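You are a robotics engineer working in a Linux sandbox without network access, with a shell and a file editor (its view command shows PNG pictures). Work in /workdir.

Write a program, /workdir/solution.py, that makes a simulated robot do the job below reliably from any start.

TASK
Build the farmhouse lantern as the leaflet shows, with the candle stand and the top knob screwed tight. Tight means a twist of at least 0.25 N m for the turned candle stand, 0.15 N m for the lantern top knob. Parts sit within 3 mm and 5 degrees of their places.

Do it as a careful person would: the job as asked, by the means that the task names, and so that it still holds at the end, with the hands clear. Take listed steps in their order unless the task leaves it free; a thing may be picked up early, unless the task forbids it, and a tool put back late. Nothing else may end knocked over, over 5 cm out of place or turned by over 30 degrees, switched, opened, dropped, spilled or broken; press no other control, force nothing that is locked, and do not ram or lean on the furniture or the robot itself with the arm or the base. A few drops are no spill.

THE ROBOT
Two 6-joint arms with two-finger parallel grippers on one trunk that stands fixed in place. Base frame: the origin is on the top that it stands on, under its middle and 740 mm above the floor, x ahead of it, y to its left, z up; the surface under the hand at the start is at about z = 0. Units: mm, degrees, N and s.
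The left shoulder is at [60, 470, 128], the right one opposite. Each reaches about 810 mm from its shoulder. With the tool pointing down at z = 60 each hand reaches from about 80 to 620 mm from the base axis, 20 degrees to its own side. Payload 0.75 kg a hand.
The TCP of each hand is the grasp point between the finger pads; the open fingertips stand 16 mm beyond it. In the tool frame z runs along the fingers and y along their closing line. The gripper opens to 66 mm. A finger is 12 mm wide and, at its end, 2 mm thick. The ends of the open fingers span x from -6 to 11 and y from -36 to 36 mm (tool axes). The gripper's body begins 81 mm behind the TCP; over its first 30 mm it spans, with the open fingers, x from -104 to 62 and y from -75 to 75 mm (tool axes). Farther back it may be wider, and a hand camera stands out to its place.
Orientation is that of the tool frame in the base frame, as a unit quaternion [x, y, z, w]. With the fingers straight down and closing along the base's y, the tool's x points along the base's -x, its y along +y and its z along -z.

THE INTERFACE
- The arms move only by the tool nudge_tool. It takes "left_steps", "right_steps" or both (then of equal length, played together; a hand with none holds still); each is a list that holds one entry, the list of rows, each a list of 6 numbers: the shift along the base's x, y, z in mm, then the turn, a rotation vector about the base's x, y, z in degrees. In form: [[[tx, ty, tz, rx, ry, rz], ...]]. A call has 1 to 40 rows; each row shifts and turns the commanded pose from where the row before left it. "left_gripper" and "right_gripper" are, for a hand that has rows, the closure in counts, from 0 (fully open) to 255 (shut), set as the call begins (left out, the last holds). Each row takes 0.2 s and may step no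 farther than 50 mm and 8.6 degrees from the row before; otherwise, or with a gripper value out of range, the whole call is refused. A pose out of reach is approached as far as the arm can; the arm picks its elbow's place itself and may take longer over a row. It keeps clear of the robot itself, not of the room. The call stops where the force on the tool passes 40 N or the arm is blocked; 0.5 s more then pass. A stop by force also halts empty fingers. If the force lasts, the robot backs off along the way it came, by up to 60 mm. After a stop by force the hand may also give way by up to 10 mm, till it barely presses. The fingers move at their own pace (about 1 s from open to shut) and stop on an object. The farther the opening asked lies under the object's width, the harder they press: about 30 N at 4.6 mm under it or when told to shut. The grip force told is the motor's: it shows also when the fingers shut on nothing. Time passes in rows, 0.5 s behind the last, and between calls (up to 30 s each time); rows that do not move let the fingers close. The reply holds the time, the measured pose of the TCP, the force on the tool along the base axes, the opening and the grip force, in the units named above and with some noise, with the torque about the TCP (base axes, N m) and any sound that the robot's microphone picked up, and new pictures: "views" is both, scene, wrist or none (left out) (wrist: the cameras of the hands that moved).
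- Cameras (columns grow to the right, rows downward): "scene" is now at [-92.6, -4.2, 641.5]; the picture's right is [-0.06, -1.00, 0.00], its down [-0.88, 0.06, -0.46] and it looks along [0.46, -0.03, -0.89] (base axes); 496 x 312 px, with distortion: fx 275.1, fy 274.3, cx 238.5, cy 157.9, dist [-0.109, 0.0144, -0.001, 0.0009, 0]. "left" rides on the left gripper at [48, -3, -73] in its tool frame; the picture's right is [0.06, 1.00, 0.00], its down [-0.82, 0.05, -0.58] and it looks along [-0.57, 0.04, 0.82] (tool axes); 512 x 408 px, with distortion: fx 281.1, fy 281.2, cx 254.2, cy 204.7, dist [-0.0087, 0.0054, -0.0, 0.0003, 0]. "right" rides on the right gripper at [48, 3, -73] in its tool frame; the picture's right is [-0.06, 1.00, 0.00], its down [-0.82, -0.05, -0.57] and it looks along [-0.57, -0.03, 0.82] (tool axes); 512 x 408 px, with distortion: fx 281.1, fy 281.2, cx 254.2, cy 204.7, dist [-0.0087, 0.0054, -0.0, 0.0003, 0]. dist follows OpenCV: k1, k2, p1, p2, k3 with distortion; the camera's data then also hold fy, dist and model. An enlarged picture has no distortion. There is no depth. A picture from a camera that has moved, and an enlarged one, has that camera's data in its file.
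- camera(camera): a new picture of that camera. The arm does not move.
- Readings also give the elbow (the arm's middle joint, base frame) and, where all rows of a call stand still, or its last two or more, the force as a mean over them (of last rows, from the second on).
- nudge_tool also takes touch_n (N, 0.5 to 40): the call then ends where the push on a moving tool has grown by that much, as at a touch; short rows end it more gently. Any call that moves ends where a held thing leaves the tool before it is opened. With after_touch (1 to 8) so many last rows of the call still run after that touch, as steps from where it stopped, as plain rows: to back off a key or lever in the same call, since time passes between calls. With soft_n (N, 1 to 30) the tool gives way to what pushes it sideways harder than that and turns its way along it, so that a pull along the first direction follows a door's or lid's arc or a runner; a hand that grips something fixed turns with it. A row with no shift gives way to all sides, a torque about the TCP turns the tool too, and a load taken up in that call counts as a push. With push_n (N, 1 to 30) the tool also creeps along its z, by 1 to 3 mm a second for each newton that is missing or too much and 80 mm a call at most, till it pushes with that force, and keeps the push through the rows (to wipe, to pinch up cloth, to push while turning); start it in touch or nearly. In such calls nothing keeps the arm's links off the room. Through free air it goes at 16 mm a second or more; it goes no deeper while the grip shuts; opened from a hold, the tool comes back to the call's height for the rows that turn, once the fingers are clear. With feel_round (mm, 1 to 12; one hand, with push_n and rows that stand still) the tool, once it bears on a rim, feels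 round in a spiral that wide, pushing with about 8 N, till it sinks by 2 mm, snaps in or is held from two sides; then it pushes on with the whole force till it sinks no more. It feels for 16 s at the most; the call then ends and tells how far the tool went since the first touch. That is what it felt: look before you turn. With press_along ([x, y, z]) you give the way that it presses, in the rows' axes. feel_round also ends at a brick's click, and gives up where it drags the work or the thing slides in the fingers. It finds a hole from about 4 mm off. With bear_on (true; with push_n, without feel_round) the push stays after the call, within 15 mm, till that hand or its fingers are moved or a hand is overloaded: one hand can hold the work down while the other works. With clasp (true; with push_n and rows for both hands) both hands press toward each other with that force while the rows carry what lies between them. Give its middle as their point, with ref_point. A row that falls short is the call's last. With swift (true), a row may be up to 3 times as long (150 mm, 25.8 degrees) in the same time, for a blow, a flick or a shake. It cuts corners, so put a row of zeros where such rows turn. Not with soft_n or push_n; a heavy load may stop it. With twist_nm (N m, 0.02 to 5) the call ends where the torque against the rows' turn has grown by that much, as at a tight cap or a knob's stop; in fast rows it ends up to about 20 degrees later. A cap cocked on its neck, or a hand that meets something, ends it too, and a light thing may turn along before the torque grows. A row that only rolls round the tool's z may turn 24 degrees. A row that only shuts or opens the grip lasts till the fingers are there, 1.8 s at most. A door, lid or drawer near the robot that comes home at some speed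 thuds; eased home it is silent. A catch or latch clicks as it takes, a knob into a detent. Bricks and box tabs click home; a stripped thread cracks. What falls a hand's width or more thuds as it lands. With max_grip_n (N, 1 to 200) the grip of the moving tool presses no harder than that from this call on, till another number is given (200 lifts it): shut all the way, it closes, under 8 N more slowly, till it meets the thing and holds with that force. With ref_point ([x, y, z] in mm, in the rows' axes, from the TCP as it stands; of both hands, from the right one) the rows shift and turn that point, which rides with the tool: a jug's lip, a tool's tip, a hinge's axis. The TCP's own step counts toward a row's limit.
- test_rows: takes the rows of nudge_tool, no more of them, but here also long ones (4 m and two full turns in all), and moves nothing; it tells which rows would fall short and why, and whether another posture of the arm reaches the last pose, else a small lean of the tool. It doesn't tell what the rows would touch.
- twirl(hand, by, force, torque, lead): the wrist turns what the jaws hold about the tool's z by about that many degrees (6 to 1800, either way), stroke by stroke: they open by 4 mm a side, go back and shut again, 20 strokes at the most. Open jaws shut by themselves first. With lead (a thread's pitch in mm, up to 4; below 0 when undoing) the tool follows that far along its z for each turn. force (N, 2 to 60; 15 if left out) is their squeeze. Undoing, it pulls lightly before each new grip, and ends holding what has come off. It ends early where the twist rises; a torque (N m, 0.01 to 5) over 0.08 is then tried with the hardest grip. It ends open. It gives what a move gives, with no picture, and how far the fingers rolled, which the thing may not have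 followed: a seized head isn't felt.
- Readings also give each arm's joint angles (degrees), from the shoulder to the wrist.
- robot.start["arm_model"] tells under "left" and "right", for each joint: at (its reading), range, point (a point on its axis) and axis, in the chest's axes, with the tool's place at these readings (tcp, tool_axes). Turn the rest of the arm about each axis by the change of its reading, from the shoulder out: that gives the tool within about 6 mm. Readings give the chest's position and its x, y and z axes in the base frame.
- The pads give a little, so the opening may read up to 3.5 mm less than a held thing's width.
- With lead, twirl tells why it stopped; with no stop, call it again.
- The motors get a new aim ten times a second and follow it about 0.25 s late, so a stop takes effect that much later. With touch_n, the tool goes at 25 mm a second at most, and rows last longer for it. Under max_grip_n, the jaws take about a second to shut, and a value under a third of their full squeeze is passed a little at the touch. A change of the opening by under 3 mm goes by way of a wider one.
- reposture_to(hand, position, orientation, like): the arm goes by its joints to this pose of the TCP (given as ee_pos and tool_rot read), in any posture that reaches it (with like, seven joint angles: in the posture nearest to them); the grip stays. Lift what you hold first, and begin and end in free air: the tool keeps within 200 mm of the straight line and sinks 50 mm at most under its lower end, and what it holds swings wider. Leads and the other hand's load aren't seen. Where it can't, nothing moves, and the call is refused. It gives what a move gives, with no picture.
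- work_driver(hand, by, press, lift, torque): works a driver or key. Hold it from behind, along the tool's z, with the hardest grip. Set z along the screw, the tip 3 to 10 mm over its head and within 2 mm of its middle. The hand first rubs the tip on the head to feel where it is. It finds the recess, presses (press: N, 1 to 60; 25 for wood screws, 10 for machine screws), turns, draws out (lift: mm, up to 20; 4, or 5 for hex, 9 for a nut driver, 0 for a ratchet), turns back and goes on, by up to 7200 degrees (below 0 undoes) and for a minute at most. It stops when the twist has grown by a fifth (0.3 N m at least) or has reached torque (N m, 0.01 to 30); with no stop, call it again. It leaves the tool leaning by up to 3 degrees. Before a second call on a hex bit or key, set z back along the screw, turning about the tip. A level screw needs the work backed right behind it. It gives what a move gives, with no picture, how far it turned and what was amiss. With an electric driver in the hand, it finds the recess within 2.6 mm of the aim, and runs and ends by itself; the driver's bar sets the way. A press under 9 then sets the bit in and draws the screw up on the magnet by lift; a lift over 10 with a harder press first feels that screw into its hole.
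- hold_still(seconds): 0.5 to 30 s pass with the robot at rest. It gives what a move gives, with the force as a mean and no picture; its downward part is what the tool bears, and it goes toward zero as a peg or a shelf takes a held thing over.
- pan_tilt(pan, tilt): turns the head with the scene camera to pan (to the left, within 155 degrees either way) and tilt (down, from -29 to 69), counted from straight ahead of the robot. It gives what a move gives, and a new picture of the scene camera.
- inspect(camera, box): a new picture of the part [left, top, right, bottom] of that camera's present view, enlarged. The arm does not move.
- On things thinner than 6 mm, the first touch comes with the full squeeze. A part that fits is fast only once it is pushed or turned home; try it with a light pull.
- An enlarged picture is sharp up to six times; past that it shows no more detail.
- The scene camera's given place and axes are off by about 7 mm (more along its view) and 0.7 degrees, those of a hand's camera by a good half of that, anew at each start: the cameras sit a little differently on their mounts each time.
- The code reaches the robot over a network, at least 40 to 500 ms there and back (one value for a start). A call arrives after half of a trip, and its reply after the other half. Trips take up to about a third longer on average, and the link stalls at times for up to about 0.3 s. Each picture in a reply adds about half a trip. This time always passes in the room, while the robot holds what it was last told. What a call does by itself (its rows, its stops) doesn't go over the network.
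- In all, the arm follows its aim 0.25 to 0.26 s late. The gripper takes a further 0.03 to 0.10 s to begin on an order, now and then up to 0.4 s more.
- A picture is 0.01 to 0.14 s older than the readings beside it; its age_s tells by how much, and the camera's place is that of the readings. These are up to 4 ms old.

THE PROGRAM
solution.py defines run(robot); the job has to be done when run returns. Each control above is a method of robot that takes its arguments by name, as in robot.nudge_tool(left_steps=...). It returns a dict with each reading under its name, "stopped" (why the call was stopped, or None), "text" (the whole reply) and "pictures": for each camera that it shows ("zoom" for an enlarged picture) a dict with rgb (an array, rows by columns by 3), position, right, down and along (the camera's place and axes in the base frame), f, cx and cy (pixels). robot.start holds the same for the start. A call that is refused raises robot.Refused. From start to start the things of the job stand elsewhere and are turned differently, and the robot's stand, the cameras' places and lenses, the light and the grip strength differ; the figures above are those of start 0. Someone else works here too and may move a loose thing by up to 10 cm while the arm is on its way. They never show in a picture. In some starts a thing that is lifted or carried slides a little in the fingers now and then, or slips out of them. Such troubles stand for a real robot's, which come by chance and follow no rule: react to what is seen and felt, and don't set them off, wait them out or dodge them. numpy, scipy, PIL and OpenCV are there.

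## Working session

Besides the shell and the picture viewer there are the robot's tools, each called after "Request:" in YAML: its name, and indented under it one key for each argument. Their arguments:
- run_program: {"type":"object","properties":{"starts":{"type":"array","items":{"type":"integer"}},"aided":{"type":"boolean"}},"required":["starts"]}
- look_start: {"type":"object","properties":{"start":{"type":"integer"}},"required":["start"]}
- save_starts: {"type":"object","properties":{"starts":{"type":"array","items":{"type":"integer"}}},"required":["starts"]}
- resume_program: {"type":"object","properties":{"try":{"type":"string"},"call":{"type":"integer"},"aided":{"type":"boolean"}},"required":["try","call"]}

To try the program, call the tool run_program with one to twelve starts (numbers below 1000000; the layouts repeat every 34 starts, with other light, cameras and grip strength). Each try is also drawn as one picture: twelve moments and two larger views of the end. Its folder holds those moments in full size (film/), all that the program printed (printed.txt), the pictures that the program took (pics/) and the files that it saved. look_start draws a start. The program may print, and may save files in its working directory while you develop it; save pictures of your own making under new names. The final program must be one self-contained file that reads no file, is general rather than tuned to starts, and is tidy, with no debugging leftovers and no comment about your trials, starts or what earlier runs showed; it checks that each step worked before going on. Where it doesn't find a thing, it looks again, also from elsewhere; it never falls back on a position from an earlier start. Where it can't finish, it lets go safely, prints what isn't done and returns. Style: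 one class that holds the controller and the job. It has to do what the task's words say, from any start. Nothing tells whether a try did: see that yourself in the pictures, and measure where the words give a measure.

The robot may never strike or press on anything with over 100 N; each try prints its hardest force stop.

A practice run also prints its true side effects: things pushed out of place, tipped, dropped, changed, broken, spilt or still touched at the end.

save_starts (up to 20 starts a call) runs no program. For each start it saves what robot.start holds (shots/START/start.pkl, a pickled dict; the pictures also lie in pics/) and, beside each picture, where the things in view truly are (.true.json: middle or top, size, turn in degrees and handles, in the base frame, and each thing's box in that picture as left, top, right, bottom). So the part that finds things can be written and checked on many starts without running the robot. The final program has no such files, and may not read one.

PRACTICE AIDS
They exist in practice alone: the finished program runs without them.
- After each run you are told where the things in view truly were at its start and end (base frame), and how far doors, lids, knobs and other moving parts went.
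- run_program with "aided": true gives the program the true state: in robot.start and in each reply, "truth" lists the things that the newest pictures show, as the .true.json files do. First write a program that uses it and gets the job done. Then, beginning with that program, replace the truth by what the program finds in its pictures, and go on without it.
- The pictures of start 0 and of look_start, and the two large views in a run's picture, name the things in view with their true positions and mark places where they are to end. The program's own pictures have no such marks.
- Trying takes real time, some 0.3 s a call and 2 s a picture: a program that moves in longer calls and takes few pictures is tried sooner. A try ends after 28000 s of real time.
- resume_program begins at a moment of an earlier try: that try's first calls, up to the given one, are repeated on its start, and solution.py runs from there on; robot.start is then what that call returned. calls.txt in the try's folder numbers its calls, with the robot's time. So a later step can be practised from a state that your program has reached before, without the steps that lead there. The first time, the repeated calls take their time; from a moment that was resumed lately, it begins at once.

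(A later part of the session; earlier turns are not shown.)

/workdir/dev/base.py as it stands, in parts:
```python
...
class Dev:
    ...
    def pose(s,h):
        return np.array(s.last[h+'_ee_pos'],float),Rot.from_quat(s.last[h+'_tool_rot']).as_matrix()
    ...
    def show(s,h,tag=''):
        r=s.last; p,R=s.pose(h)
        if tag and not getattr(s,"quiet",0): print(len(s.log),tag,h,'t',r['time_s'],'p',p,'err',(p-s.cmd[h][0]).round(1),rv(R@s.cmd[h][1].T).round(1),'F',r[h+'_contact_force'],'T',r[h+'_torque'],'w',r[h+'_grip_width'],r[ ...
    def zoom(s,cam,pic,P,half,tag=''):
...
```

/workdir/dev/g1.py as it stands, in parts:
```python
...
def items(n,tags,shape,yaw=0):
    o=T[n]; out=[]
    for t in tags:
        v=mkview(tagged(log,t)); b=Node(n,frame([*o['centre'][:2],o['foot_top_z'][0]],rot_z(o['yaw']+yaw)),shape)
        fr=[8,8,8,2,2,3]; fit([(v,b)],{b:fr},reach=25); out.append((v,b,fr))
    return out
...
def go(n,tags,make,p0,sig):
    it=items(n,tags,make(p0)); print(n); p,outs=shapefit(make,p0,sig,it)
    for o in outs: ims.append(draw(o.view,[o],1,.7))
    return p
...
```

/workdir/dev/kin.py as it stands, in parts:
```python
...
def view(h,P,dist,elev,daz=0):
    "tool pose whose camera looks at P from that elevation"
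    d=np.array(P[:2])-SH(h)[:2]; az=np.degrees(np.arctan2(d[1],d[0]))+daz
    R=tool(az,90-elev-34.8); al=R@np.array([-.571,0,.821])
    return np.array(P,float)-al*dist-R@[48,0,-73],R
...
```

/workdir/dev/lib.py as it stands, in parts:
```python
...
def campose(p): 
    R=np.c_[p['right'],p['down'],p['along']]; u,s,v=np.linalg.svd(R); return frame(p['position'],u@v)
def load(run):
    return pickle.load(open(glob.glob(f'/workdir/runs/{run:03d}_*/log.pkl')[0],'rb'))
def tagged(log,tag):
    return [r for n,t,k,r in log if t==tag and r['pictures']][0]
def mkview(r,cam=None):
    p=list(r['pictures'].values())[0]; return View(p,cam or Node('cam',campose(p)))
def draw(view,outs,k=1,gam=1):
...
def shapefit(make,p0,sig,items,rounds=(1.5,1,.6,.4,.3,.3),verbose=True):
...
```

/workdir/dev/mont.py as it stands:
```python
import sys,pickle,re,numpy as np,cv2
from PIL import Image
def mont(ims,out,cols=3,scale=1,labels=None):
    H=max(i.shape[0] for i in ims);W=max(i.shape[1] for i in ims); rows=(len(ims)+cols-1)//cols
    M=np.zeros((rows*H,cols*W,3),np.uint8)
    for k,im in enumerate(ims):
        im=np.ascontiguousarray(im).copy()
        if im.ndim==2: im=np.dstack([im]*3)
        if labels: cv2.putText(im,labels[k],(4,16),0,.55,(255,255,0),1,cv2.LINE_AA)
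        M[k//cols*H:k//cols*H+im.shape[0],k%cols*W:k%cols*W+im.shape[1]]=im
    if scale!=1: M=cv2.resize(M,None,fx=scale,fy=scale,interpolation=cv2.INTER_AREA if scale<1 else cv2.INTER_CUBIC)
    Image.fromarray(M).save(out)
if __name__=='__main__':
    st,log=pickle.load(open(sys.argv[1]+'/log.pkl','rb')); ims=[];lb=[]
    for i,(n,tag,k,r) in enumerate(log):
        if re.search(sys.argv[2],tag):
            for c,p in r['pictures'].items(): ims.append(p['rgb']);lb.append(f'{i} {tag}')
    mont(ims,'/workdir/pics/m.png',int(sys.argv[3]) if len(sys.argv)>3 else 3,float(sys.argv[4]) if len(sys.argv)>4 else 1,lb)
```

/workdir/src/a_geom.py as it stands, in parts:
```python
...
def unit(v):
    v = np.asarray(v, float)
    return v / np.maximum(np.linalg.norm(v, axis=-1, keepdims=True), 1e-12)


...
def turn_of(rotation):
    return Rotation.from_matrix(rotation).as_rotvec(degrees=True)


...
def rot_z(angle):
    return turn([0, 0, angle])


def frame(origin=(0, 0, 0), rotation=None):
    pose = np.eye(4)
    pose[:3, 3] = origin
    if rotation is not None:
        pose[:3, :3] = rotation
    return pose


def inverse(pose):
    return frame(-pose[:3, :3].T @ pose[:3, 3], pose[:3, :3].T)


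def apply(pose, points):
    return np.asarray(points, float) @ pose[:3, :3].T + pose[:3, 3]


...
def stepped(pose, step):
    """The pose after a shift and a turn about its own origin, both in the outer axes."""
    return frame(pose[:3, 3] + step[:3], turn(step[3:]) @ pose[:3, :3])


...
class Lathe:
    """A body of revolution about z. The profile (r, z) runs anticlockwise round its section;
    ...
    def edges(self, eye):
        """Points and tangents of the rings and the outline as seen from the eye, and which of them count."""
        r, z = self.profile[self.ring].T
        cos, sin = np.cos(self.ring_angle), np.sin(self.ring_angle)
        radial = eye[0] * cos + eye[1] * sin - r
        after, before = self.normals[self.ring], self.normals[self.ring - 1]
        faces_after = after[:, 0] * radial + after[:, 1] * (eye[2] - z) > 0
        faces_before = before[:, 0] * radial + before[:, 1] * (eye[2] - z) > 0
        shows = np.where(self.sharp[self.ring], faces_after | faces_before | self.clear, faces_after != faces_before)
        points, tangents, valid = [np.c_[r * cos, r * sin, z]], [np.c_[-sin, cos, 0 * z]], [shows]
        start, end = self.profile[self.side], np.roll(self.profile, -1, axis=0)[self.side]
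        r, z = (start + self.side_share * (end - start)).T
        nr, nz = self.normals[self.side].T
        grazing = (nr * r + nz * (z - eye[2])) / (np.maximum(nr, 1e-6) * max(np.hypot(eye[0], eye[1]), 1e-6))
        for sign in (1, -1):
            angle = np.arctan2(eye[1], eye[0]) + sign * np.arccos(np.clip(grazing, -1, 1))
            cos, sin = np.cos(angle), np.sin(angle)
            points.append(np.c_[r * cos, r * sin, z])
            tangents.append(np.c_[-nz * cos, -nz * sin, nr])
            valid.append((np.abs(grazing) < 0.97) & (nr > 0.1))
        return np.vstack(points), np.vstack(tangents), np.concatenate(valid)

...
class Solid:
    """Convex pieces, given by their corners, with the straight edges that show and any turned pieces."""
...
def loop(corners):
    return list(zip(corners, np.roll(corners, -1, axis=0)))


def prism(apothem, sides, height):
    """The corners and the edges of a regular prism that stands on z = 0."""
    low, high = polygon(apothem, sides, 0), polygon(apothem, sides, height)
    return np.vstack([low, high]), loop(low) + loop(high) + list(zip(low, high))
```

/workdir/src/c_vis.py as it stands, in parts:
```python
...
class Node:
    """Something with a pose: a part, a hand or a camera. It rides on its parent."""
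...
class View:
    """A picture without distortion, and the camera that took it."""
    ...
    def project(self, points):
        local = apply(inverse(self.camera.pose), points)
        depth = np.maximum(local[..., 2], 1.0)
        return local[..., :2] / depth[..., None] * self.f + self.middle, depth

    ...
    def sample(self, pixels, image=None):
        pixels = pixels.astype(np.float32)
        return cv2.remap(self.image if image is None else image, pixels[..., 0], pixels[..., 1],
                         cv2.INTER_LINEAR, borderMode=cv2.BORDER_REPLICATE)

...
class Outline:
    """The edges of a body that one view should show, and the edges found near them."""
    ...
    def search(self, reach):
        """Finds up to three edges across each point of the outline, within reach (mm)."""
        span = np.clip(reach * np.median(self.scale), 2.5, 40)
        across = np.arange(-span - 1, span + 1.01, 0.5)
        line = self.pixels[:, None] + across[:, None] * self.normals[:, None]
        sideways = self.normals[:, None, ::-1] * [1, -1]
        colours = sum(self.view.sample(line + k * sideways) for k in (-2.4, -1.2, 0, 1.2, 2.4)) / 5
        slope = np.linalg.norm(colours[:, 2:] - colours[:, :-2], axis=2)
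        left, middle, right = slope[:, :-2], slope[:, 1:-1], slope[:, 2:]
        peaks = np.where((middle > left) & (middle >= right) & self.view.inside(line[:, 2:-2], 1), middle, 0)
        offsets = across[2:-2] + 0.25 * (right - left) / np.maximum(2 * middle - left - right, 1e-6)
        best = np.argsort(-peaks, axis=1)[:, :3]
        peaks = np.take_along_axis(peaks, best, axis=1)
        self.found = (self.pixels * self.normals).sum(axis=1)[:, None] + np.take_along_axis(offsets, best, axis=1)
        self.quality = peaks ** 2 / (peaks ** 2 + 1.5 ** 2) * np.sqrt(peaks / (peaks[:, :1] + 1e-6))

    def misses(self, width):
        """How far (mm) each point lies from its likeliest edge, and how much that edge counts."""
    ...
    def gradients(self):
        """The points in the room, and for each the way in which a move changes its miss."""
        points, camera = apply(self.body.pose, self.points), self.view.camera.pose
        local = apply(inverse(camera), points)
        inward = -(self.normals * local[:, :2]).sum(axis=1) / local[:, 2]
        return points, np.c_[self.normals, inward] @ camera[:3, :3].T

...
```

View /workdir/pics/m.png

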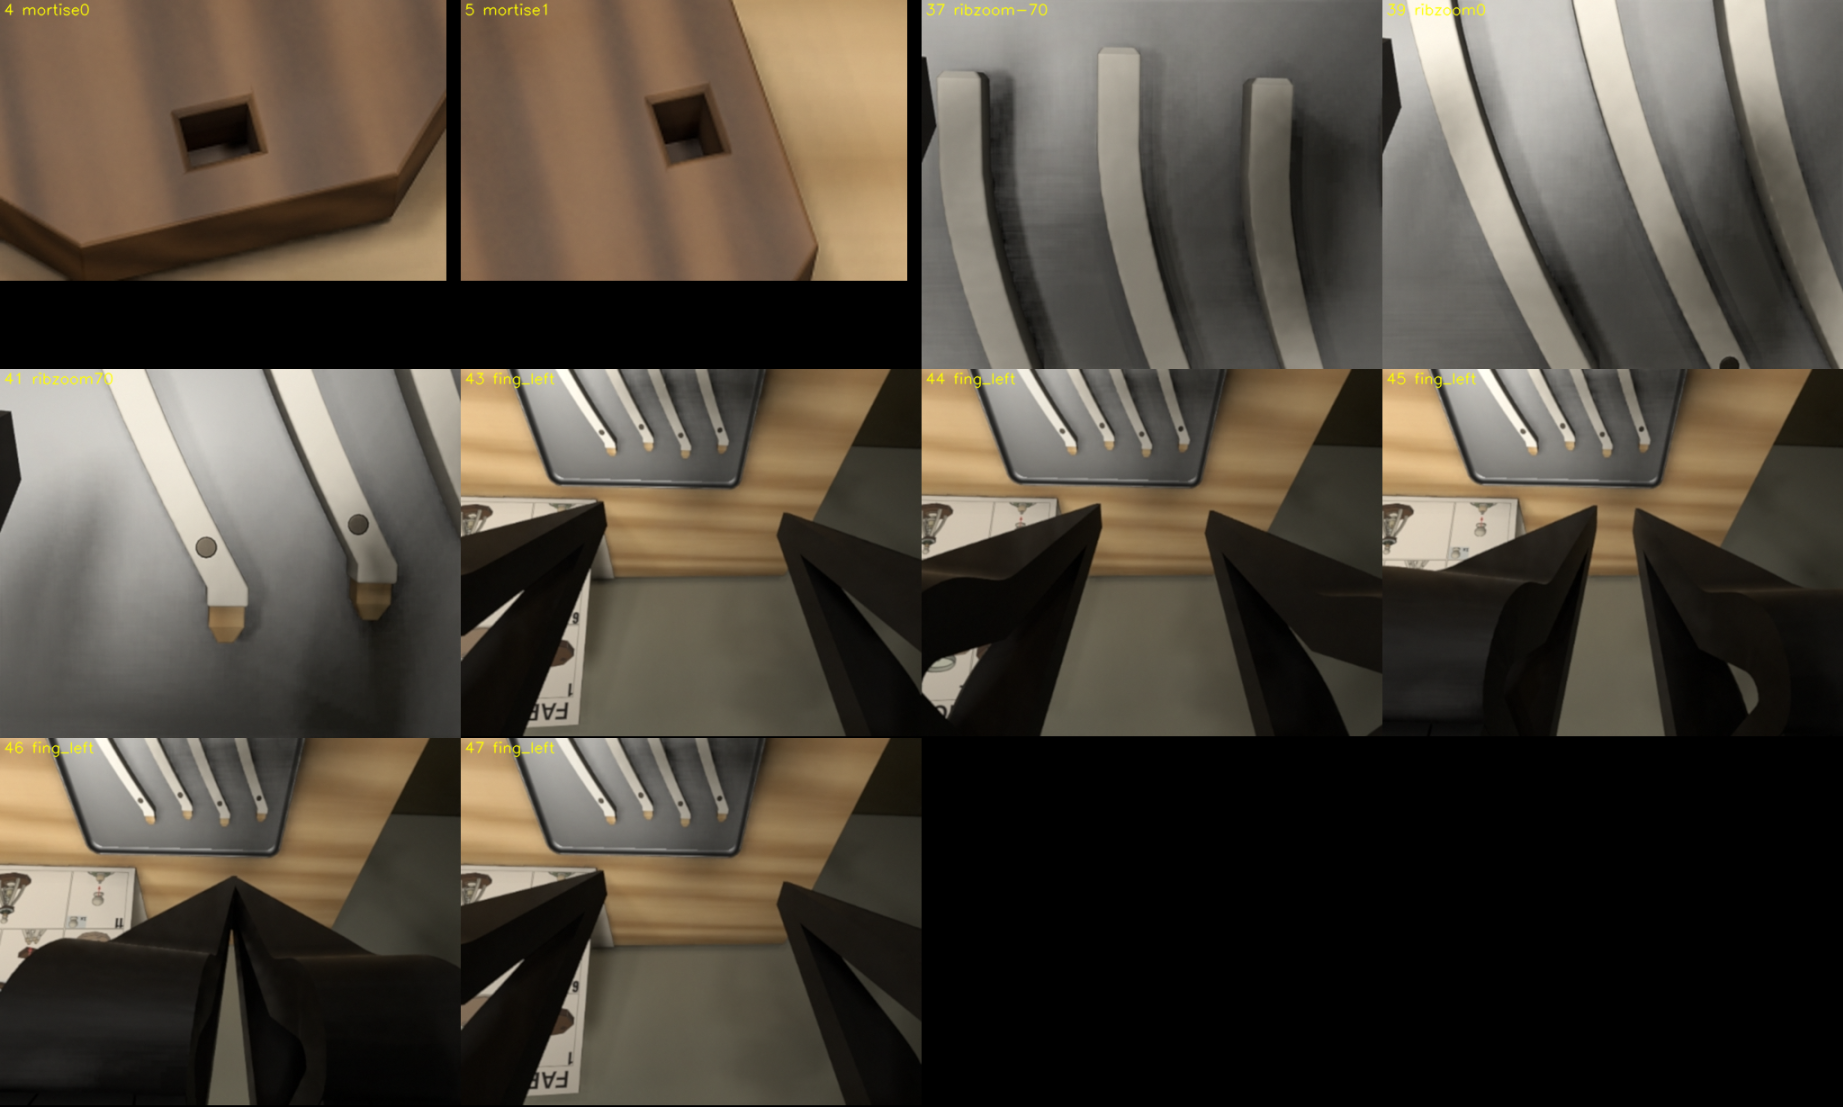

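```bash
cd /workdir/dev; sed -i "s#f'/workdir/runs/{run:03d}_\*/log.pkl'#f'/workdir/runs/{run:03d}_start{start}/log.pkl'#; s/def load(run):/def load(run,start='*'):/" lib.py
cat > g2.py <<'E'
from g1 import *
import g1
st9,log9=load(6,9); st2,log2=load(6,2)
def floor(p):
    h,rm,mx,my,c,sr,sc=p
    cs,l=prism(95,8,h)
    for a in(0,90,180,270): l+=loop(box([rm-mx-c,rm+mx+c],[-my-c,my+c],[h])[[0,1,3,2]]@rot_z(a).T)+loop(box([rm-mx,rm+mx],[-my,my],[h-c])[[0,1,3,2]]@rot_z(a).T)
    s=Solid([cs-[0,0,0]],l,[Lathe([(0,h),(sr,h),(sr,43-sc),(sr-sc,43,S),(0,43)])],pitch=2.5)
    s.hulls=Solid([prism(95,8,h-2)[0]]).hulls
    return s
p0=[26,72,7.3,8.3,1.5,4,1]
it=[]
for lg,pose in((log9,frame([263,11,0],rot_z(-166))),(log2,frame([287,127,0],rot_z(-173)))):
    b=Node('f',pose,floor(p0)); v=mkview(tagged(lg,'scene_floor')); fit([(v,b)],{b:[8,8,8,1,1,2]},reach=20); print(b.place,turn_of(b.pose[:3,:3]))
    it.append((v,b,[3,3,3,1,1,1]))
    for k in range(4): it.append((mkview(tagged(lg,'mortise%d'%k)),Node('f',b.pose,b.shape),[.3,.3,.3,.05,.05,.05]))
p,outs=shapefit(floor,p0,[1,2,1,1,.5,.3,.5],it)
ims=[draw(o.view,[o],1,.7) for o in outs[:3]]
# rib outline from the top face
b=Node('r',frame([328-100,225+27.5,12],np.array([[0,0,1],[-1,0,0],[0,-1,0.]])))
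v=mkview(tagged(log9,'scene_ribs'))
Z,X=np.meshgrid(np.arange(-20,220,.25),np.arange(-80,25,.25))
P=apply(b.pose,np.stack([X,0*X-8,Z],-1)); im=v.sample(v.project(P)[0],v.rgb)
m=(im.min(2)>170).astype(np.uint8); n,lab=cv2.connectedComponents(m); k=np.bincount(lab[280:,:300][m[280:,:300]>0]).argmax(); m=lab==k
z0=Z[m].min(); x0=X[m&(Z<z0+15)].mean(); print('z0',z0,x0,Z[m].max()-z0)
for z in list(range(5,175,12))+[176,179,182,185]:
    c=m[:,int((z+z0+20)*4)]; 
    if c.any(): print(z,(X[c,0].min()-x0).round(1),(X[c,0].max()-x0).round(1),end=' | ')
ims.append(cv2.resize(im,None,fx=.5,fy=.5))
mont(ims,'/workdir/pics/m.png',4,.9)
E
python3 g2.py
```

```text
[256.49  11.87  18.92] [   0.     -0.36 -166.25]
[294.03 120.51   3.95] [  -0.23   -0.06 -172.41]
[26.27 73.26  7.14  8.73  0.49  4.09  1.02] 
 sd [0.12 0.05 0.04 0.04 0.05 0.13 0.27] 
 support [0.8, 0.84, 0.91, 0.73, 0.88, 0.76, 0.8, 0.92, 0.7, 0.85]
z0 -7.25 1.7231715652768285 192.25
5 -6.2 6.0 | 17 -6.2 6.3 | 29 -6.2 6.3 | 41 -7.2 5.3 | 53 -9.0 3.3 | 65 -11.7 0.5 | 77 -15.2 -2.5 | 89 -18.7 -6.5 | 101 -23.0 -10.7 | 113 -27.5 -15.2 | 125 -32.5 -20.5 | 137 -38.0 -25.7 | 149 -43.7 -31.5 | 161 -49.7 -37.5 | 173 -56.0 -44.0 | 176 -57.7 -45.7 | 179 -59.5 -47.2 | 182 -61.0 -49.0 | 185 -62.7 -50.7 | 
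```

View /workdir/pics/m.png

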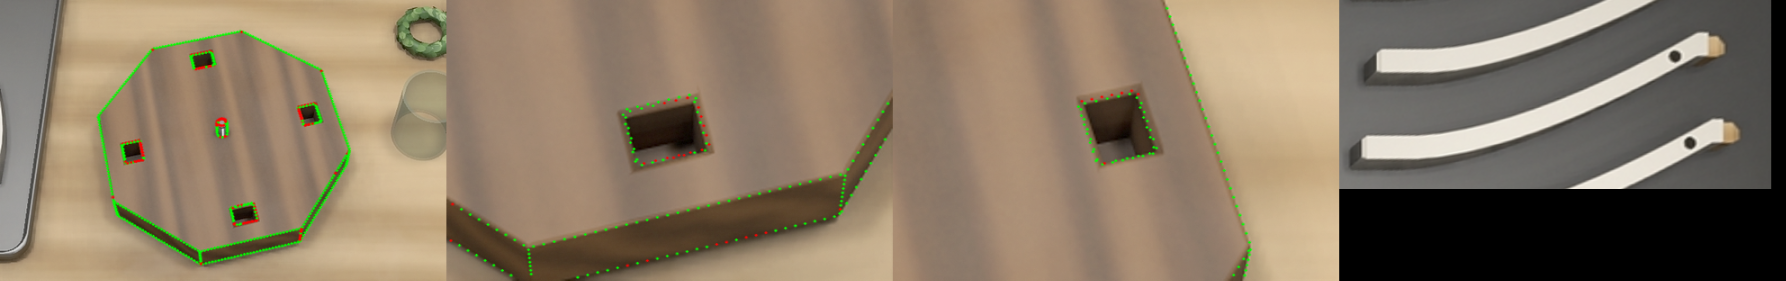

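```bash
cd /workdir/dev; cat > g3.py <<'E'
from g1 import *
st9,log9=load(6,9); st2,log2=load(6,2); st5,log5=load(5)
def floor(p):
    h,rm,mx,my,c,cz,sr,sc,sh=p
    cs,l=prism(95,8,h)
    for a in(0,90,180,270): l+=loop(box([rm-mx-c,rm+mx+c],[-my-c,my+c],[h])[[0,1,3,2]]@rot_z(a).T)+loop(box([rm-mx,rm+mx],[-my,my],[h-cz])[[0,1,3,2]]@rot_z(a).T)
    s=Solid([cs-[0,0,0]],l,[Lathe([(0,h),(sr,h,S),(sr,sh-sc),(sr-sc,sh,S),(0,sh)])],pitch=2.5)
    s.hulls=Solid([prism(95,8,h-3)[0]]).hulls
    return s
p0=[26.2,73,6.7,8.6,1.5,1.5,4,1,43]
it=[]
for lg,pose in((log9,frame([263,11,0],rot_z(-166))),(log2,frame([287,127,0],rot_z(-173)))):
    b=Node('f',pose,floor(p0)); v=mkview(tagged(lg,'scene_floor')); fit([(v,b)],{b:[8,8,8,1,1,2]},reach=20)
    for k in range(4): it.append((mkview(tagged(lg,'mortise%d'%k)),Node('f',b.pose,b.shape),[.3,.3,.3,.05,.05,.05]))
v=mkview(tagged(log5,'side_votive'));b=Node('f',frame([384,6,0],rot_z(-89)),floor(p0)); fit([(v,b)],{b:[8,8,8,1,1,2]},reach=20); it.append((v,b,[1,1,1,.3,.3,.3]))
p,outs=shapefit(floor,p0,[1,2,1,1,.5,.5,.3,.5,2],it,rounds=(.5,.4,.3,.25,.25,.25))
ims=[draw(o.view,[o],2,.7)[150:460,250:750] for o in outs[:2]]+[draw(v,[outs[-1]],3,.7)[600:910,100:600]]
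ZS=[24,40,56,72,90,110,130,155]
def rib(p):
    w,t,ch,zs,zn,tw,tt,zt,pw,pt,xe=p[:11]; xs=[0]+list(p[11:])
    st=[(0,0,w-ch,t-ch),(ch,0,w,t)]+[(z,x,w,t) for z,x in zip(ZS,xs)]+[(zs,xe,w,t),(zn,xe,w,t)]
    te=[(zn,xe,tw,tt),(zt,xe,tw,tt),(200,xe,pw,pt)]
    pcs=[];l=[]
    for chain in(st,te):
        rs=[box([x-a,x+a],[-b,b],[z])[[0,1,3,2]] for z,x,a,b in chain]
        for a,b in zip(rs,rs[1:]): pcs.append(np.vstack([a,b])); l+=list(zip(a,b))
        l+=loop(rs[-1])+(loop(rs[0]) if chain is st else [])
    return Solid(pcs,l,pitch=2)
p0=[6,8,1.2,181,187,5.5,6,194,2.5,3,-57,-1.2,-4,-8,-14,-21.5,-30.5,-43]
RL=np.array([[0,0,1],[-1,0,0],[0,-1,0.]])
def ribpose(c,yaw): R=rot_z(yaw+90)@RL; return frame(np.array([*c,12.])-R@[-28.5,0,100],R)
it=[]
for lg,tag,c,yaw in[(log9,'scene_ribs',(328,225),-90),(log9,'scene_ribs',(320,272),-90),(log2,'scene_ribs',(378,325),-90),(log,'scene_rib',(318,310),-93),(log,'rib_80',(318,310),-93),(log9,'ribzoom-70',(320,272),-90),(log9,'ribzoom70',(328,225),-90),(log9,'ribzoom0',(328,225),-90),(log,'ribtop_45',(318,310),-93),(log,'ribtop_80',(318,310),-93),(log,'ribfoot_45',(318,310),-93),(log2,'ribzoom70',(378,325),-90)]:
    v=mkview(tagged(lg,tag)); b=Node('r',ribpose(c,yaw),rib(p0)); fr=[8,8,8,1.5,1.5,3]
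    fit([(v,b)],{b:fr},reach=22); fit([(v,b)],{b:fr},reach=5); it.append((v,b,fr))
p,outs=shapefit(rib,p0,[.5,.5,.5,2,2,1,1,2,1,1,.01]+[2]*7,it)
ims+=[draw(o.view,[o],1,.7) for o in [outs[i] for i in(0,5,6,8,10)]]
mont(ims,'/workdir/pics/m.png',4,.9)
E
python3 g3.py
```

```text
[25.99 72.78  6.71  8.72  1.57  1.6   4.    0.88 43.92] 
 sd [0.14 0.06 0.06 0.04 0.06 0.13 0.14 0.33 0.64] 
 support [0.84, 0.82, 0.75, 0.75, 0.85, 0.92, 0.74, 0.78, 0.59]
[  6.21   7.96   1.36 181.58 186.95   5.46   5.44 193.91   2.4    2.69 -57.    -1.02  -4.03  -8.19 -13.93 -21.56 -30.28 -42.54] 
 sd [0.03 0.11 0.08 0.27 0.26 0.08 0.2  0.36 0.18 0.37 0.01 0.07 0.08 0.09 0.1  0.11 0.12 0.14] 
 support [0.9, 0.88, 0.86, 0.96, 0.89, 0.99, 0.99, 0.99, 0.99, 0.99, 0.98, 0.88]
```

View /workdir/pics/m.png

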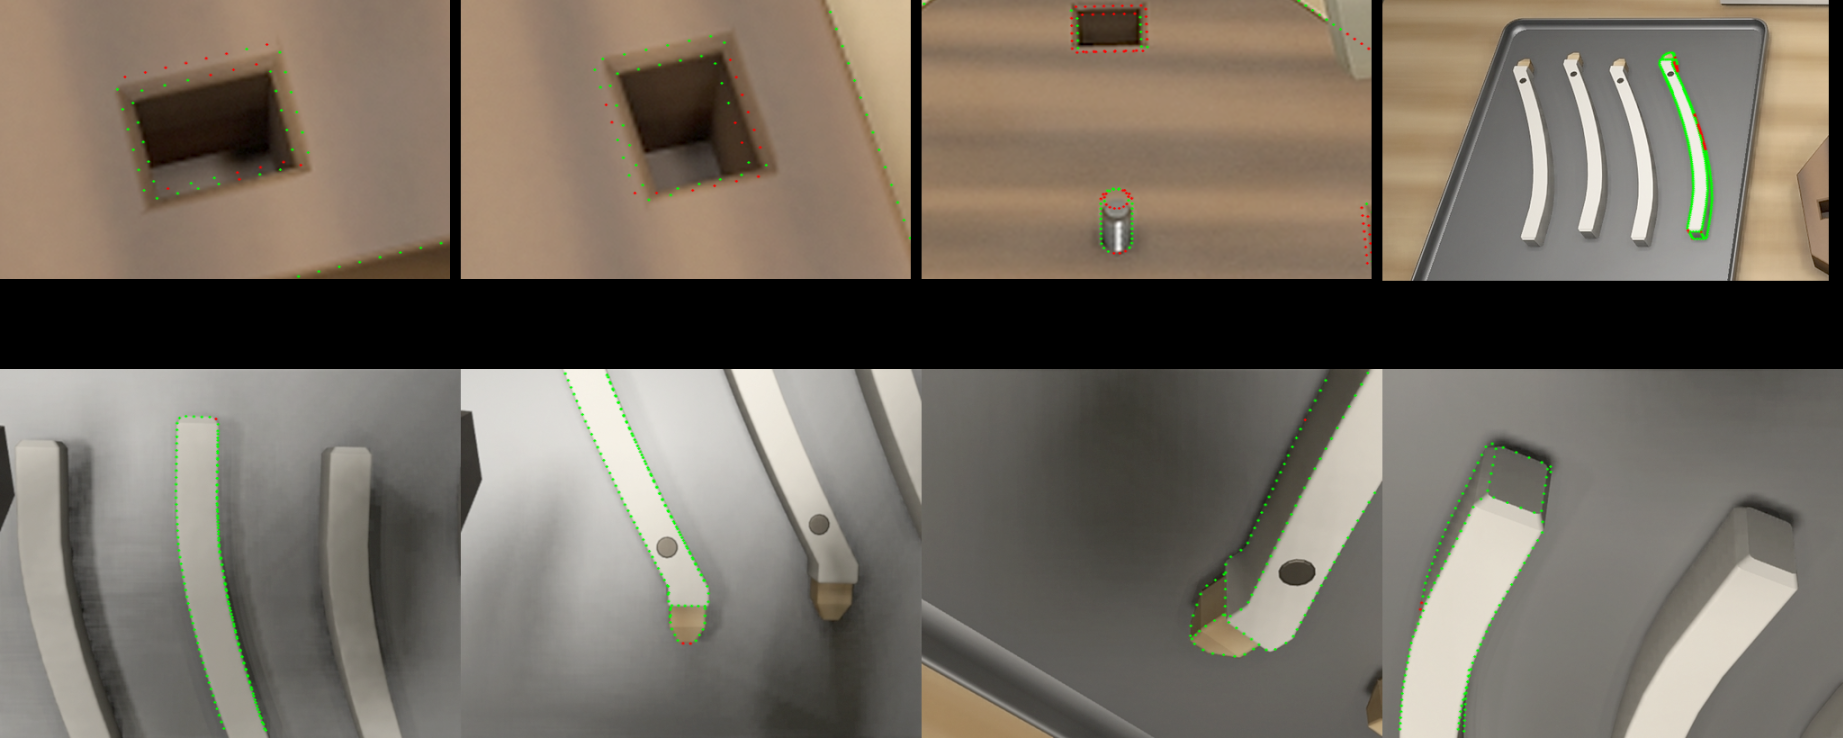

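```bash
cd /workdir/dev; cat > g4.py <<'E'
from g1 import *
st5,log5=load(5)
def held(tag,shape,zgrip):
    i=[k for k,(n,t,kk,r) in enumerate(log5) if t==tag][0]; r=log5[i-1][3]; h='left' if 'knob' in tag else 'right'
    tp=frame(r[h+'_ee_pos'],Rotation.from_quat(r[h+'_tool_rot']).as_matrix())
    v=mkview(log5[i][3]); b=Node('b',tp@frame([0,0,zgrip],np.diag([-1.,1,-1])),shape); fr=[8,8,8,6,6,6]
    fit([(v,b)],{b:fr},reach=15,widths=(3,2,1)); fit([(v,b)],{b:fr},reach=4); return v,b,fr
def run(n,tags,htags,zg,make,p0,sig,show):
    it=items(n,tags,make(p0))+[held(t,make(p0),zg) for t in htags]; print(n); p,outs=shapefit(make,p0,sig,it)
    for i in show: ims.append(draw(outs[i].view,[outs[i]],1,.7)[:312])
def stand(p): return Lathe([(0,12),(p[0],12),(p[0],0,S),(p[1],0,S),(p[1],p[2]),(p[3],p[4]),(p[5],p[6]),(p[7],p[8]),(p[7],p[9]),(p[10],p[11]),(29,p[12],S),(29,54,S),(p[13],54,S),(p[13],p[14],S),(p[15],p[14],S),(p[15],p[16],S),(0,p[16])])
run('stand',['scene_stand','stand_75','stand_35'],['side_stand','side2_stand','under_stand'],50,stand,[4.3,25.5,4.5,21,9.5,14,14.5,12,19,25,14,30,39,26,46,17.8,40],1.5,[0,2,3,5])
def votive(p): return Lathe([(0,0),(17-p[0],0),(17,p[1]),(17,p[2],S),(p[3],p[2],S),(p[3],p[4]),(2,p[4]),(p[5],p[6]),(p[7],52),(0,57)])
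run('votive',['scene_votive','votive_35'],['side_votive','side2_votive','under_votive'],37,votive,[1.5,1.5,43,14.5,39,4,46,2.5],1.5,[0,2])
ZK=[5,8,12,16,20,24,28,32,36,38.8]
def knob(p): return Lathe([(0,10),(p[0],10),(p[0],0,S),(p[1],0,S),(p[1],p[2],S)]+list(zip(p[3:],ZK))+[(0,40)])
run('knob',['scene_knob','knob_30','knob_75'],['side_knob','side2_knob','under_knob'],32,knob,[4.2,14,3.3,12,9,9.5,13,15.5,16,15.5,13.6,10,5.5],1.5,[0,1,3,5])
def bead(p): return Lathe([(p[0],0,S),(p[1],.8),(p[2],3),(p[3],6.3),(12.5,10),(p[3],13.7),(p[2],17),(p[1],19.2),(p[0],20,S)],pitch=1.5)
run('bead',['scene_bead','bead_75','bead_45'],[],0,bead,[4.6,6.5,9.3,11.7],1,[0,2])
run('dish',['scene_dish','dish_75','dish_35'],[],0,lambda p:Lathe([(p[0],0),(p[3],0,S),(46,p[5]),(46,16,S),(p[1],16,S),(p[4],p[2],S),(p[0],p[2],S)],clear=True),[4.5,43,3,44,42,3],[1,1,1,1,1,1],[0,2])
run('chimney',['scene_chimney','chimney_75','chimney_45'],[],0,lambda p:Lathe([(p[0],0,S),(p[1],0,S),(p[2],62,S),(p[3],62,S)],clear=True),[22,24.5,24.5,22],[1,1,0,1],[0,1])
mont(ims,'/workdir/pics/m.png',4,.9)
E
python3 g4.py
```

```text
stand
[ 4.31 25.96  4.91 21.37  9.96 13.63 14.44 12.97 18.77 25.1  12.69 30.17 40.   26.44 46.32 18.2  39.67] 
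 sd [0.11 0.05 0.16 0.65 0.61 0.27 0.36 0.14 1.45 1.46 0.32 0.27 0.05 0.03 0.07 0.05 0.09] 
 support [0.92, 0.9, 0.97, 0.96, 0.91, 0.94]
votive
[ 1.49  1.03 41.96 14.46 39.6   3.82 44.5   2.4 ] 
 sd [0.82 0.26 0.17 0.07 0.46 0.11 0.44 0.14] 
 support [0.95, 0.95, 0.91, 0.85, 0.86]
knob
[ 4.22 13.61  3.91 11.65  8.62  9.69 12.83 15.5  15.53 15.55 14.05  9.91  5.16] 
 sd [0.1  0.08 0.07 0.35 0.17 0.15 0.21 0.09 0.13 0.11 0.14 0.28 0.44] 
 support [0.95, 1.0, 0.93, 0.96, 0.93, 0.93]
bead
[ 4.52  6.5  10.26 11.94] 
 sd [0.05 1.   0.09 0.06] 
 support [0.99, 1.0, 1.0]
dish
[ 4.54 43.    3.4  43.39 41.97  2.9 ] 
 sd [0.09 0.05 0.11 0.07 0.06 0.17] 
 support [0.7, 0.88, 0.82]
chimney
[22.15 24.52 24.5  22.1 ] 
 sd [0.05 0.04 0.   0.04] 
 support [0.84, 0.71, 0.96]
```

View /workdir/pics/m.png

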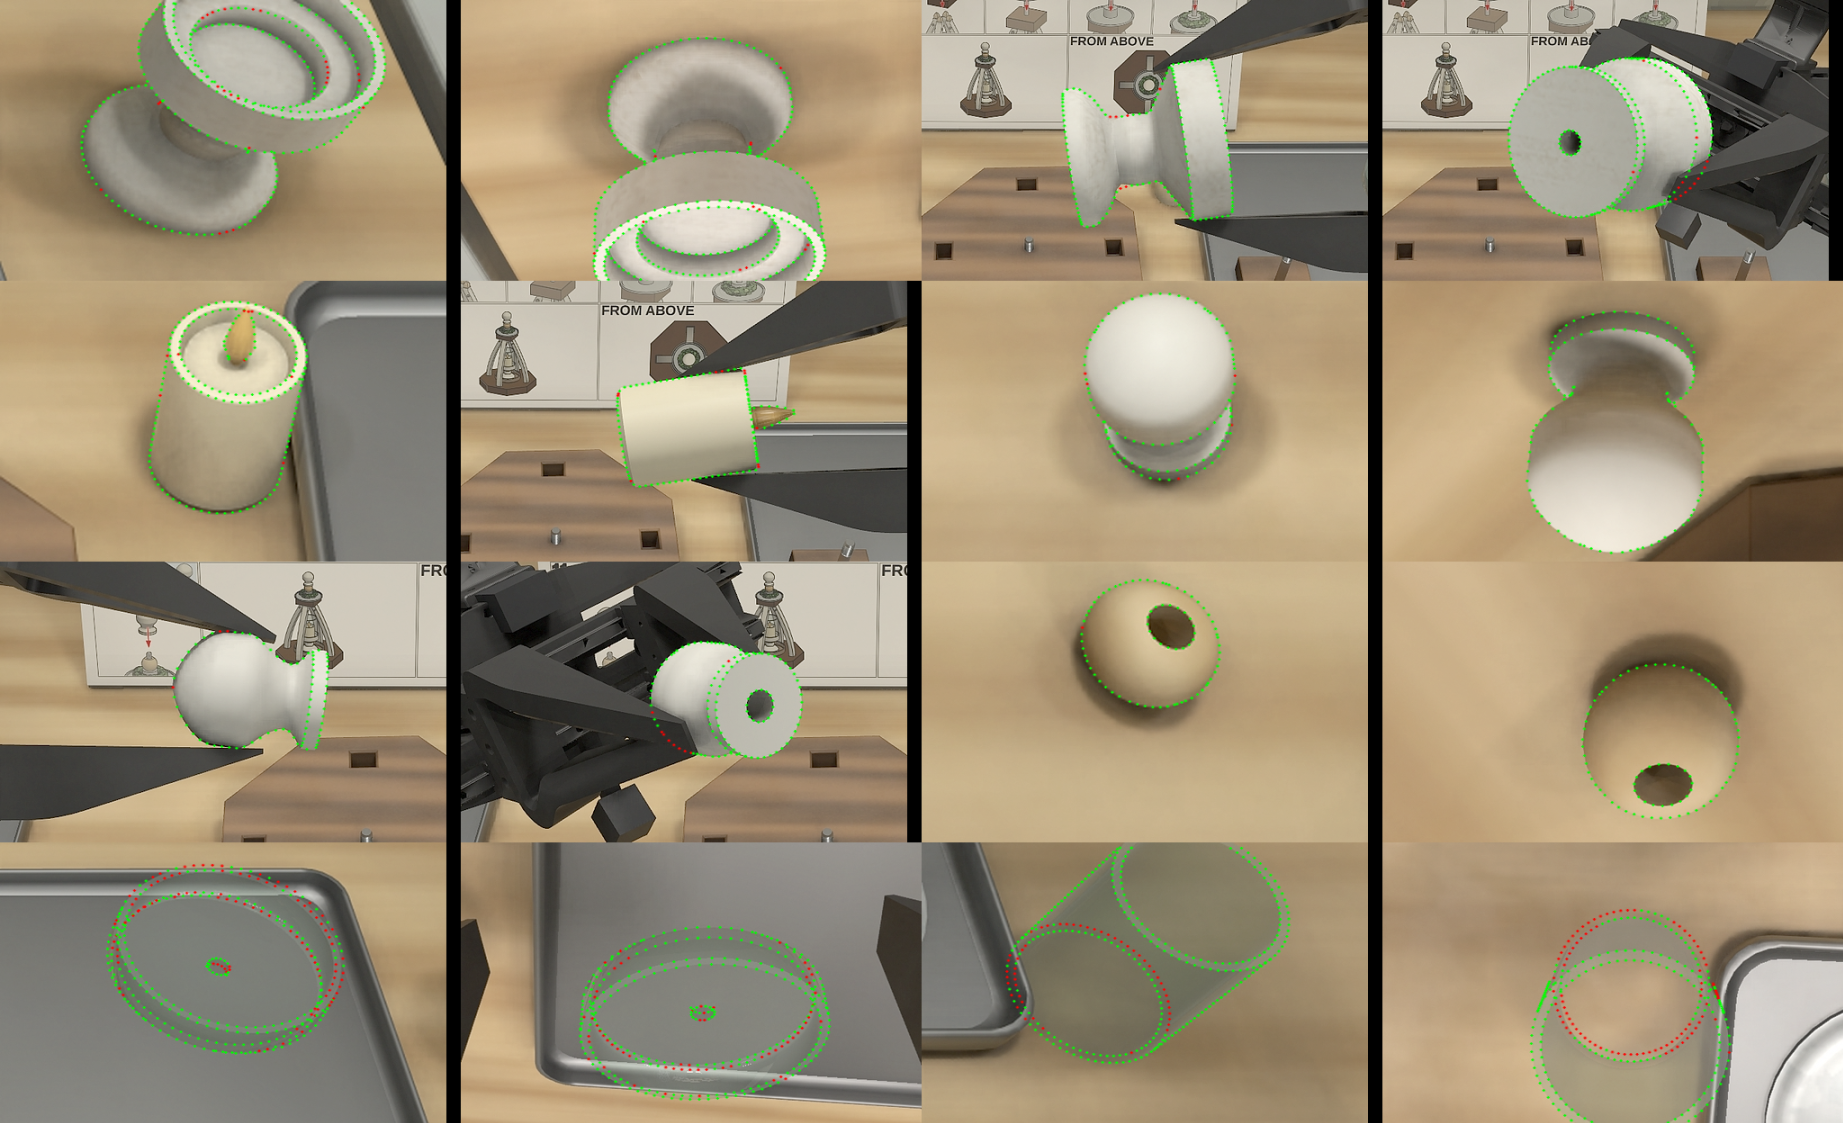

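```bash
cd /workdir/dev
python3 - <<'E'
from lib import *
st,log=load(4); ims=[]
for t in('scene_dish','dish_75','dish_35','scene_chimney','chimney_75','chimney_45'):
    v=mkview(tagged(log,t)); g=cv2.GaussianBlur(v.image,(0,0),.6)
    m=np.sqrt(sum((cv2.Sobel(g,cv2.CV_32F,*d,scale=1/8)**2).sum(2) for d in((1,0),(0,1))))
    ims.append(np.clip(np.sqrt(m)*110,0,255).astype(np.uint8))
mont(ims,'/workdir/pics/m.png',3,1)
E
```

```text
(no output)
```

View /workdir/pics/m.png

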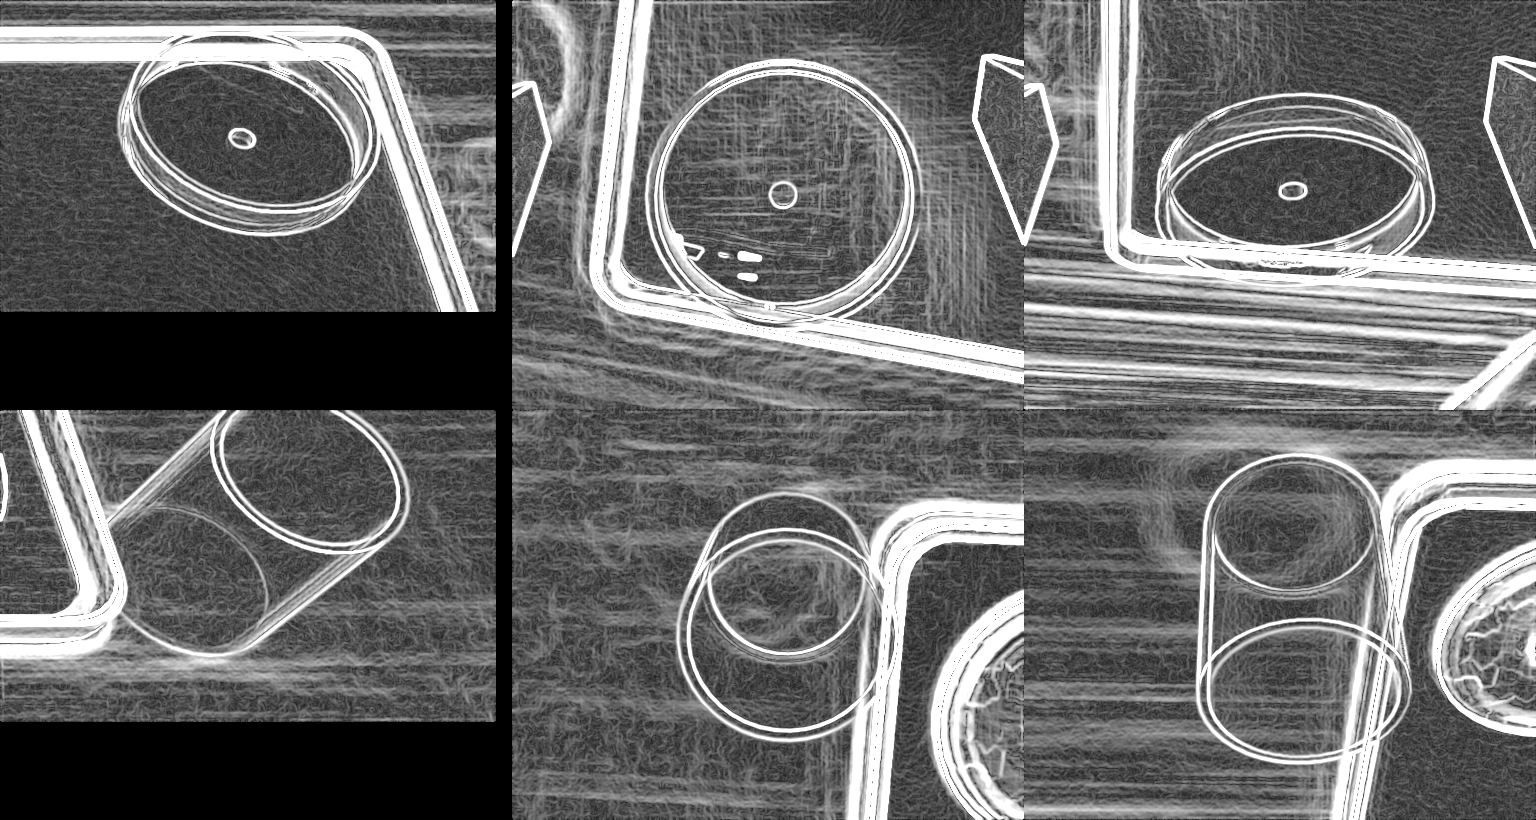

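```bash
cd /workdir/dev; python3 - <<'E'
s=open('../src/a_geom.py').read()
s=s.replace("faces_after | faces_before | self.clear,","faces_after | faces_before,")
s=s.replace("(np.maximum(nr, 1e-6) * max(np.hypot(eye[0], eye[1]), 1e-6))","((nr + 1e-9) * max(np.hypot(eye[0], eye[1]), 1e-6))")
s=s.replace("(np.abs(grazing) < 0.97) & (nr > 0.1))","(np.abs(grazing) < 0.97) & ((np.abs(nr) if self.clear else nr) > 0.1))")
open('../src/a_geom.py','w').write(s)
s=open('../src/c_vis.py').read()
s=s.replace("(peaks ** 2 + 1.5 ** 2)","(peaks ** 2 + 1.0)")
open('../src/c_vis.py','w').write(s)
E
cat > g5.py <<'E'
from g1 import *
go('dish',['scene_dish','dish_75','dish_35'],lambda p:Lathe([(p[0],0,S),(p[3],0,S),(p[5],p[6],S),(46,16,S),(p[1],16,S),(p[4],p[2],S),(p[0],p[2],S)],clear=True),[4.5,43,3,43,41.5,45,3],1.)
# fingers
data=[]
for i in range(17):
    s=pickle.load(open(f'../shots/{i}/start.pkl','rb'))
    for h in('left','right'): data.append(((i,h),s,h))
for k in(9,2):
    for n,t,kk,r in load(6,k)[1]:
        if t.startswith('fing_'): data.append(((k,t[5:]),r,t[5:]))
def undist(p):
    if 'dist' not in p: return p
    K=np.array([[p['f'],0,p['cx']],[0,p['fy'],p['cy']],[0,0,1]]); K2=K.copy(); K2[1,1]=p['f']
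    q=dict(p); q['rgb']=cv2.undistort(p['rgb'],K,np.array(p['dist']),None,K2); return q
def mount(r,h): return inverse(frame(r[h+'_ee_pos'],Rotation.from_quat(r[h+'_tool_rot']).as_matrix()))@campose(r['pictures'][h])
def finger(p,w):
    xa,xb,y0,xa2,xb2,y2,xo,yo,to,zt=p; L=[]
    for s in(1,-1):
        f=lambda x,y,z:np.array([x,s*(w/2+y),z])
        L+=[(f(xa,y0,zt),f(xa2,y2,-40)),(f(xa,y0,zt),f(xb,y0,zt)),(f(xb,y0+to,zt),f(xo,yo,-30))]
    return np.array(L)
p0=np.array([-6,6,0,-30,20,3,20,20,2,16.]); p=p0.copy()
keys=sorted({d[0] for d in data}); M={k:np.zeros(6) for k in keys}
print([mount(r,h)[:3,3].round(1).tolist() for k,r,h in data[:12]])
V=[(k,View(undist(r['pictures'][h]),Node('c',mount(r,h))),mount(r,h),r[h+'_grip_width']) for k,r,h in data]
print([v[3] for v in V[34:39]])
sh=np.linspace(.08,.92,14)[:,None,None]
def pts(p,w): L=finger(p,w); return (L[:,0]+sh*(L[:,1]-L[:,0])).reshape(-1,3),np.tile(unit(L[:,1]-L[:,0]),(14,1))
class Sh:
    def __init__(s,p,w): s.e=pts(p,w)
    def edges(s,eye): return (*s.e,np.ones(len(s.e[0]),bool))
    def hides(s,P,e): return np.zeros(len(P),bool)
for wd in(3,3,2,1.5,1,.6,.4,.3):
    O=[]
    for k,v,m,w in V:
        if w<5: continue
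        v.camera.pose=stepped(m,M[k]); o=Outline(v,Node('f',np.eye(4),Sh(p,w))); o.search(2*wd); ms,wt=o.misses(wd); O.append((k,v,m,w,o,ms,wt))
    n=10+6*len(keys); A=np.zeros((n,n));b=np.zeros(n); sg=np.r_[2,2,1,8,8,3,.01,8,1,1,np.tile([2.5,2.5,2.5,.3,.3,.3],len(keys))]
    A+=np.diag(1/sg**2); b-=np.r_[p-p0,np.concatenate([M[k] for k in keys])]/sg**2
    for k,v,m,w,o,ms,wt in O:
        P,ways=o.gradients(); J=np.zeros((len(P),n)); i=10+6*keys.index(k)
        for j in range(10): J[:,j]=((pts(p+np.eye(10)[j]*.01,w)[0][o.index]-P)*ways).sum(1)/.01
        J[:,i:i+6]=-np.c_[ways,np.radians(np.cross(P-v.camera.place,ways))]; wt=wt/.3**2; A+=(J.T*wt)@J; b+=J.T@(wt*ms)
    d=np.linalg.solve(A,b); p+=d[:10]
    for i,k in enumerate(keys): M[k]=M[k]+d[10+6*i:][:6]
print(p); A=np.array(list(M.values())); print(A.mean(0),A.std(0)); print({k:M[k].round(1) for k in keys if k[0] in(0,2,9)}); print([round(o[4].support,1) for o in O])
ims+=[draw(O[i][1],[O[i][4]],1,.5) for i in(1,35,36)]
mont(ims,'/workdir/pics/m.png',3,1)
E
python3 g5.py
```

```text
dish
[ 4.47 42.99  3.71 43.   41.87 44.66  1.54] 
 sd [0.07 0.05 0.1  1.   0.07 0.15 0.21] 
 support [0.84, 0.85, 0.84]
[[47.8, -3.4, -74.3], [49.0, 2.4, -73.0], [47.6, -3.1, -74.2], [48.5, 2.6, -73.0], [47.5, -2.6, -74.3], [46.7, 1.6, -72.8], [48.1, -2.7, -74.6], [48.3, 4.3, -72.7], [47.6, -2.7, -74.3], [47.1, 3.6, -73.2], [48.3, -3.5, -74.3], [49.2, 3.1, -72.7]]
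[65.9, 40.1, 14.0, 0.2, 65.9]
[  3.05   9.93  -0.05 -43.54  20.     9.87  20.    21.37   3.31  16.56]
[ 2.1  -0.01  0.41  0.01  0.02  0.01] [2.16 1.51 3.81 0.45 0.14 0.62]
{(0, 'left'): array([-2.5,  0. ,  4.1, -0.1, -0. ,  0.3]), (0, 'right'): array([ 1.9, -0.1, -3.1,  0. , -0.1,  0.1]), (2, 'left'): array([ 4.4, -0.2, -4.4,  0.1,  0.2, -0.1]), (2, 'right'): array([ 1.5, -1.5,  2.8, -0.4, -0.1,  0.3]), (9, 'left'): array([ 1.3, -1.2,  5.4, -0.2,  0.3, -0.2]), (9, 'right'): array([ 0.5, -2. ,  0.6,  0.3,  0.2, -0.1])}
[0.7, 0.7, 0.4, 0.7, 0.8, 0.8, 0.6, 0.7, 0.8, 0.5, 0.7, 0.7, 0.7, 0.8, 0.7, 0.5, 0.5, 0.7, 0.8, 0.8, 0.6, 0.8, 0.7, 0.7, 0.8, 0.8, 0.8, 0.8, 0.8, 0.5, 0.7, 0.3, 0.7, 0.5, 0.7, 0.8, 0.8, 0.8, 0.8, 0.8, 1.0, 0.8, 0.7, 0.8, 1.0, 0.8, 0.7, 0.8, 1.0, 0.7]
```

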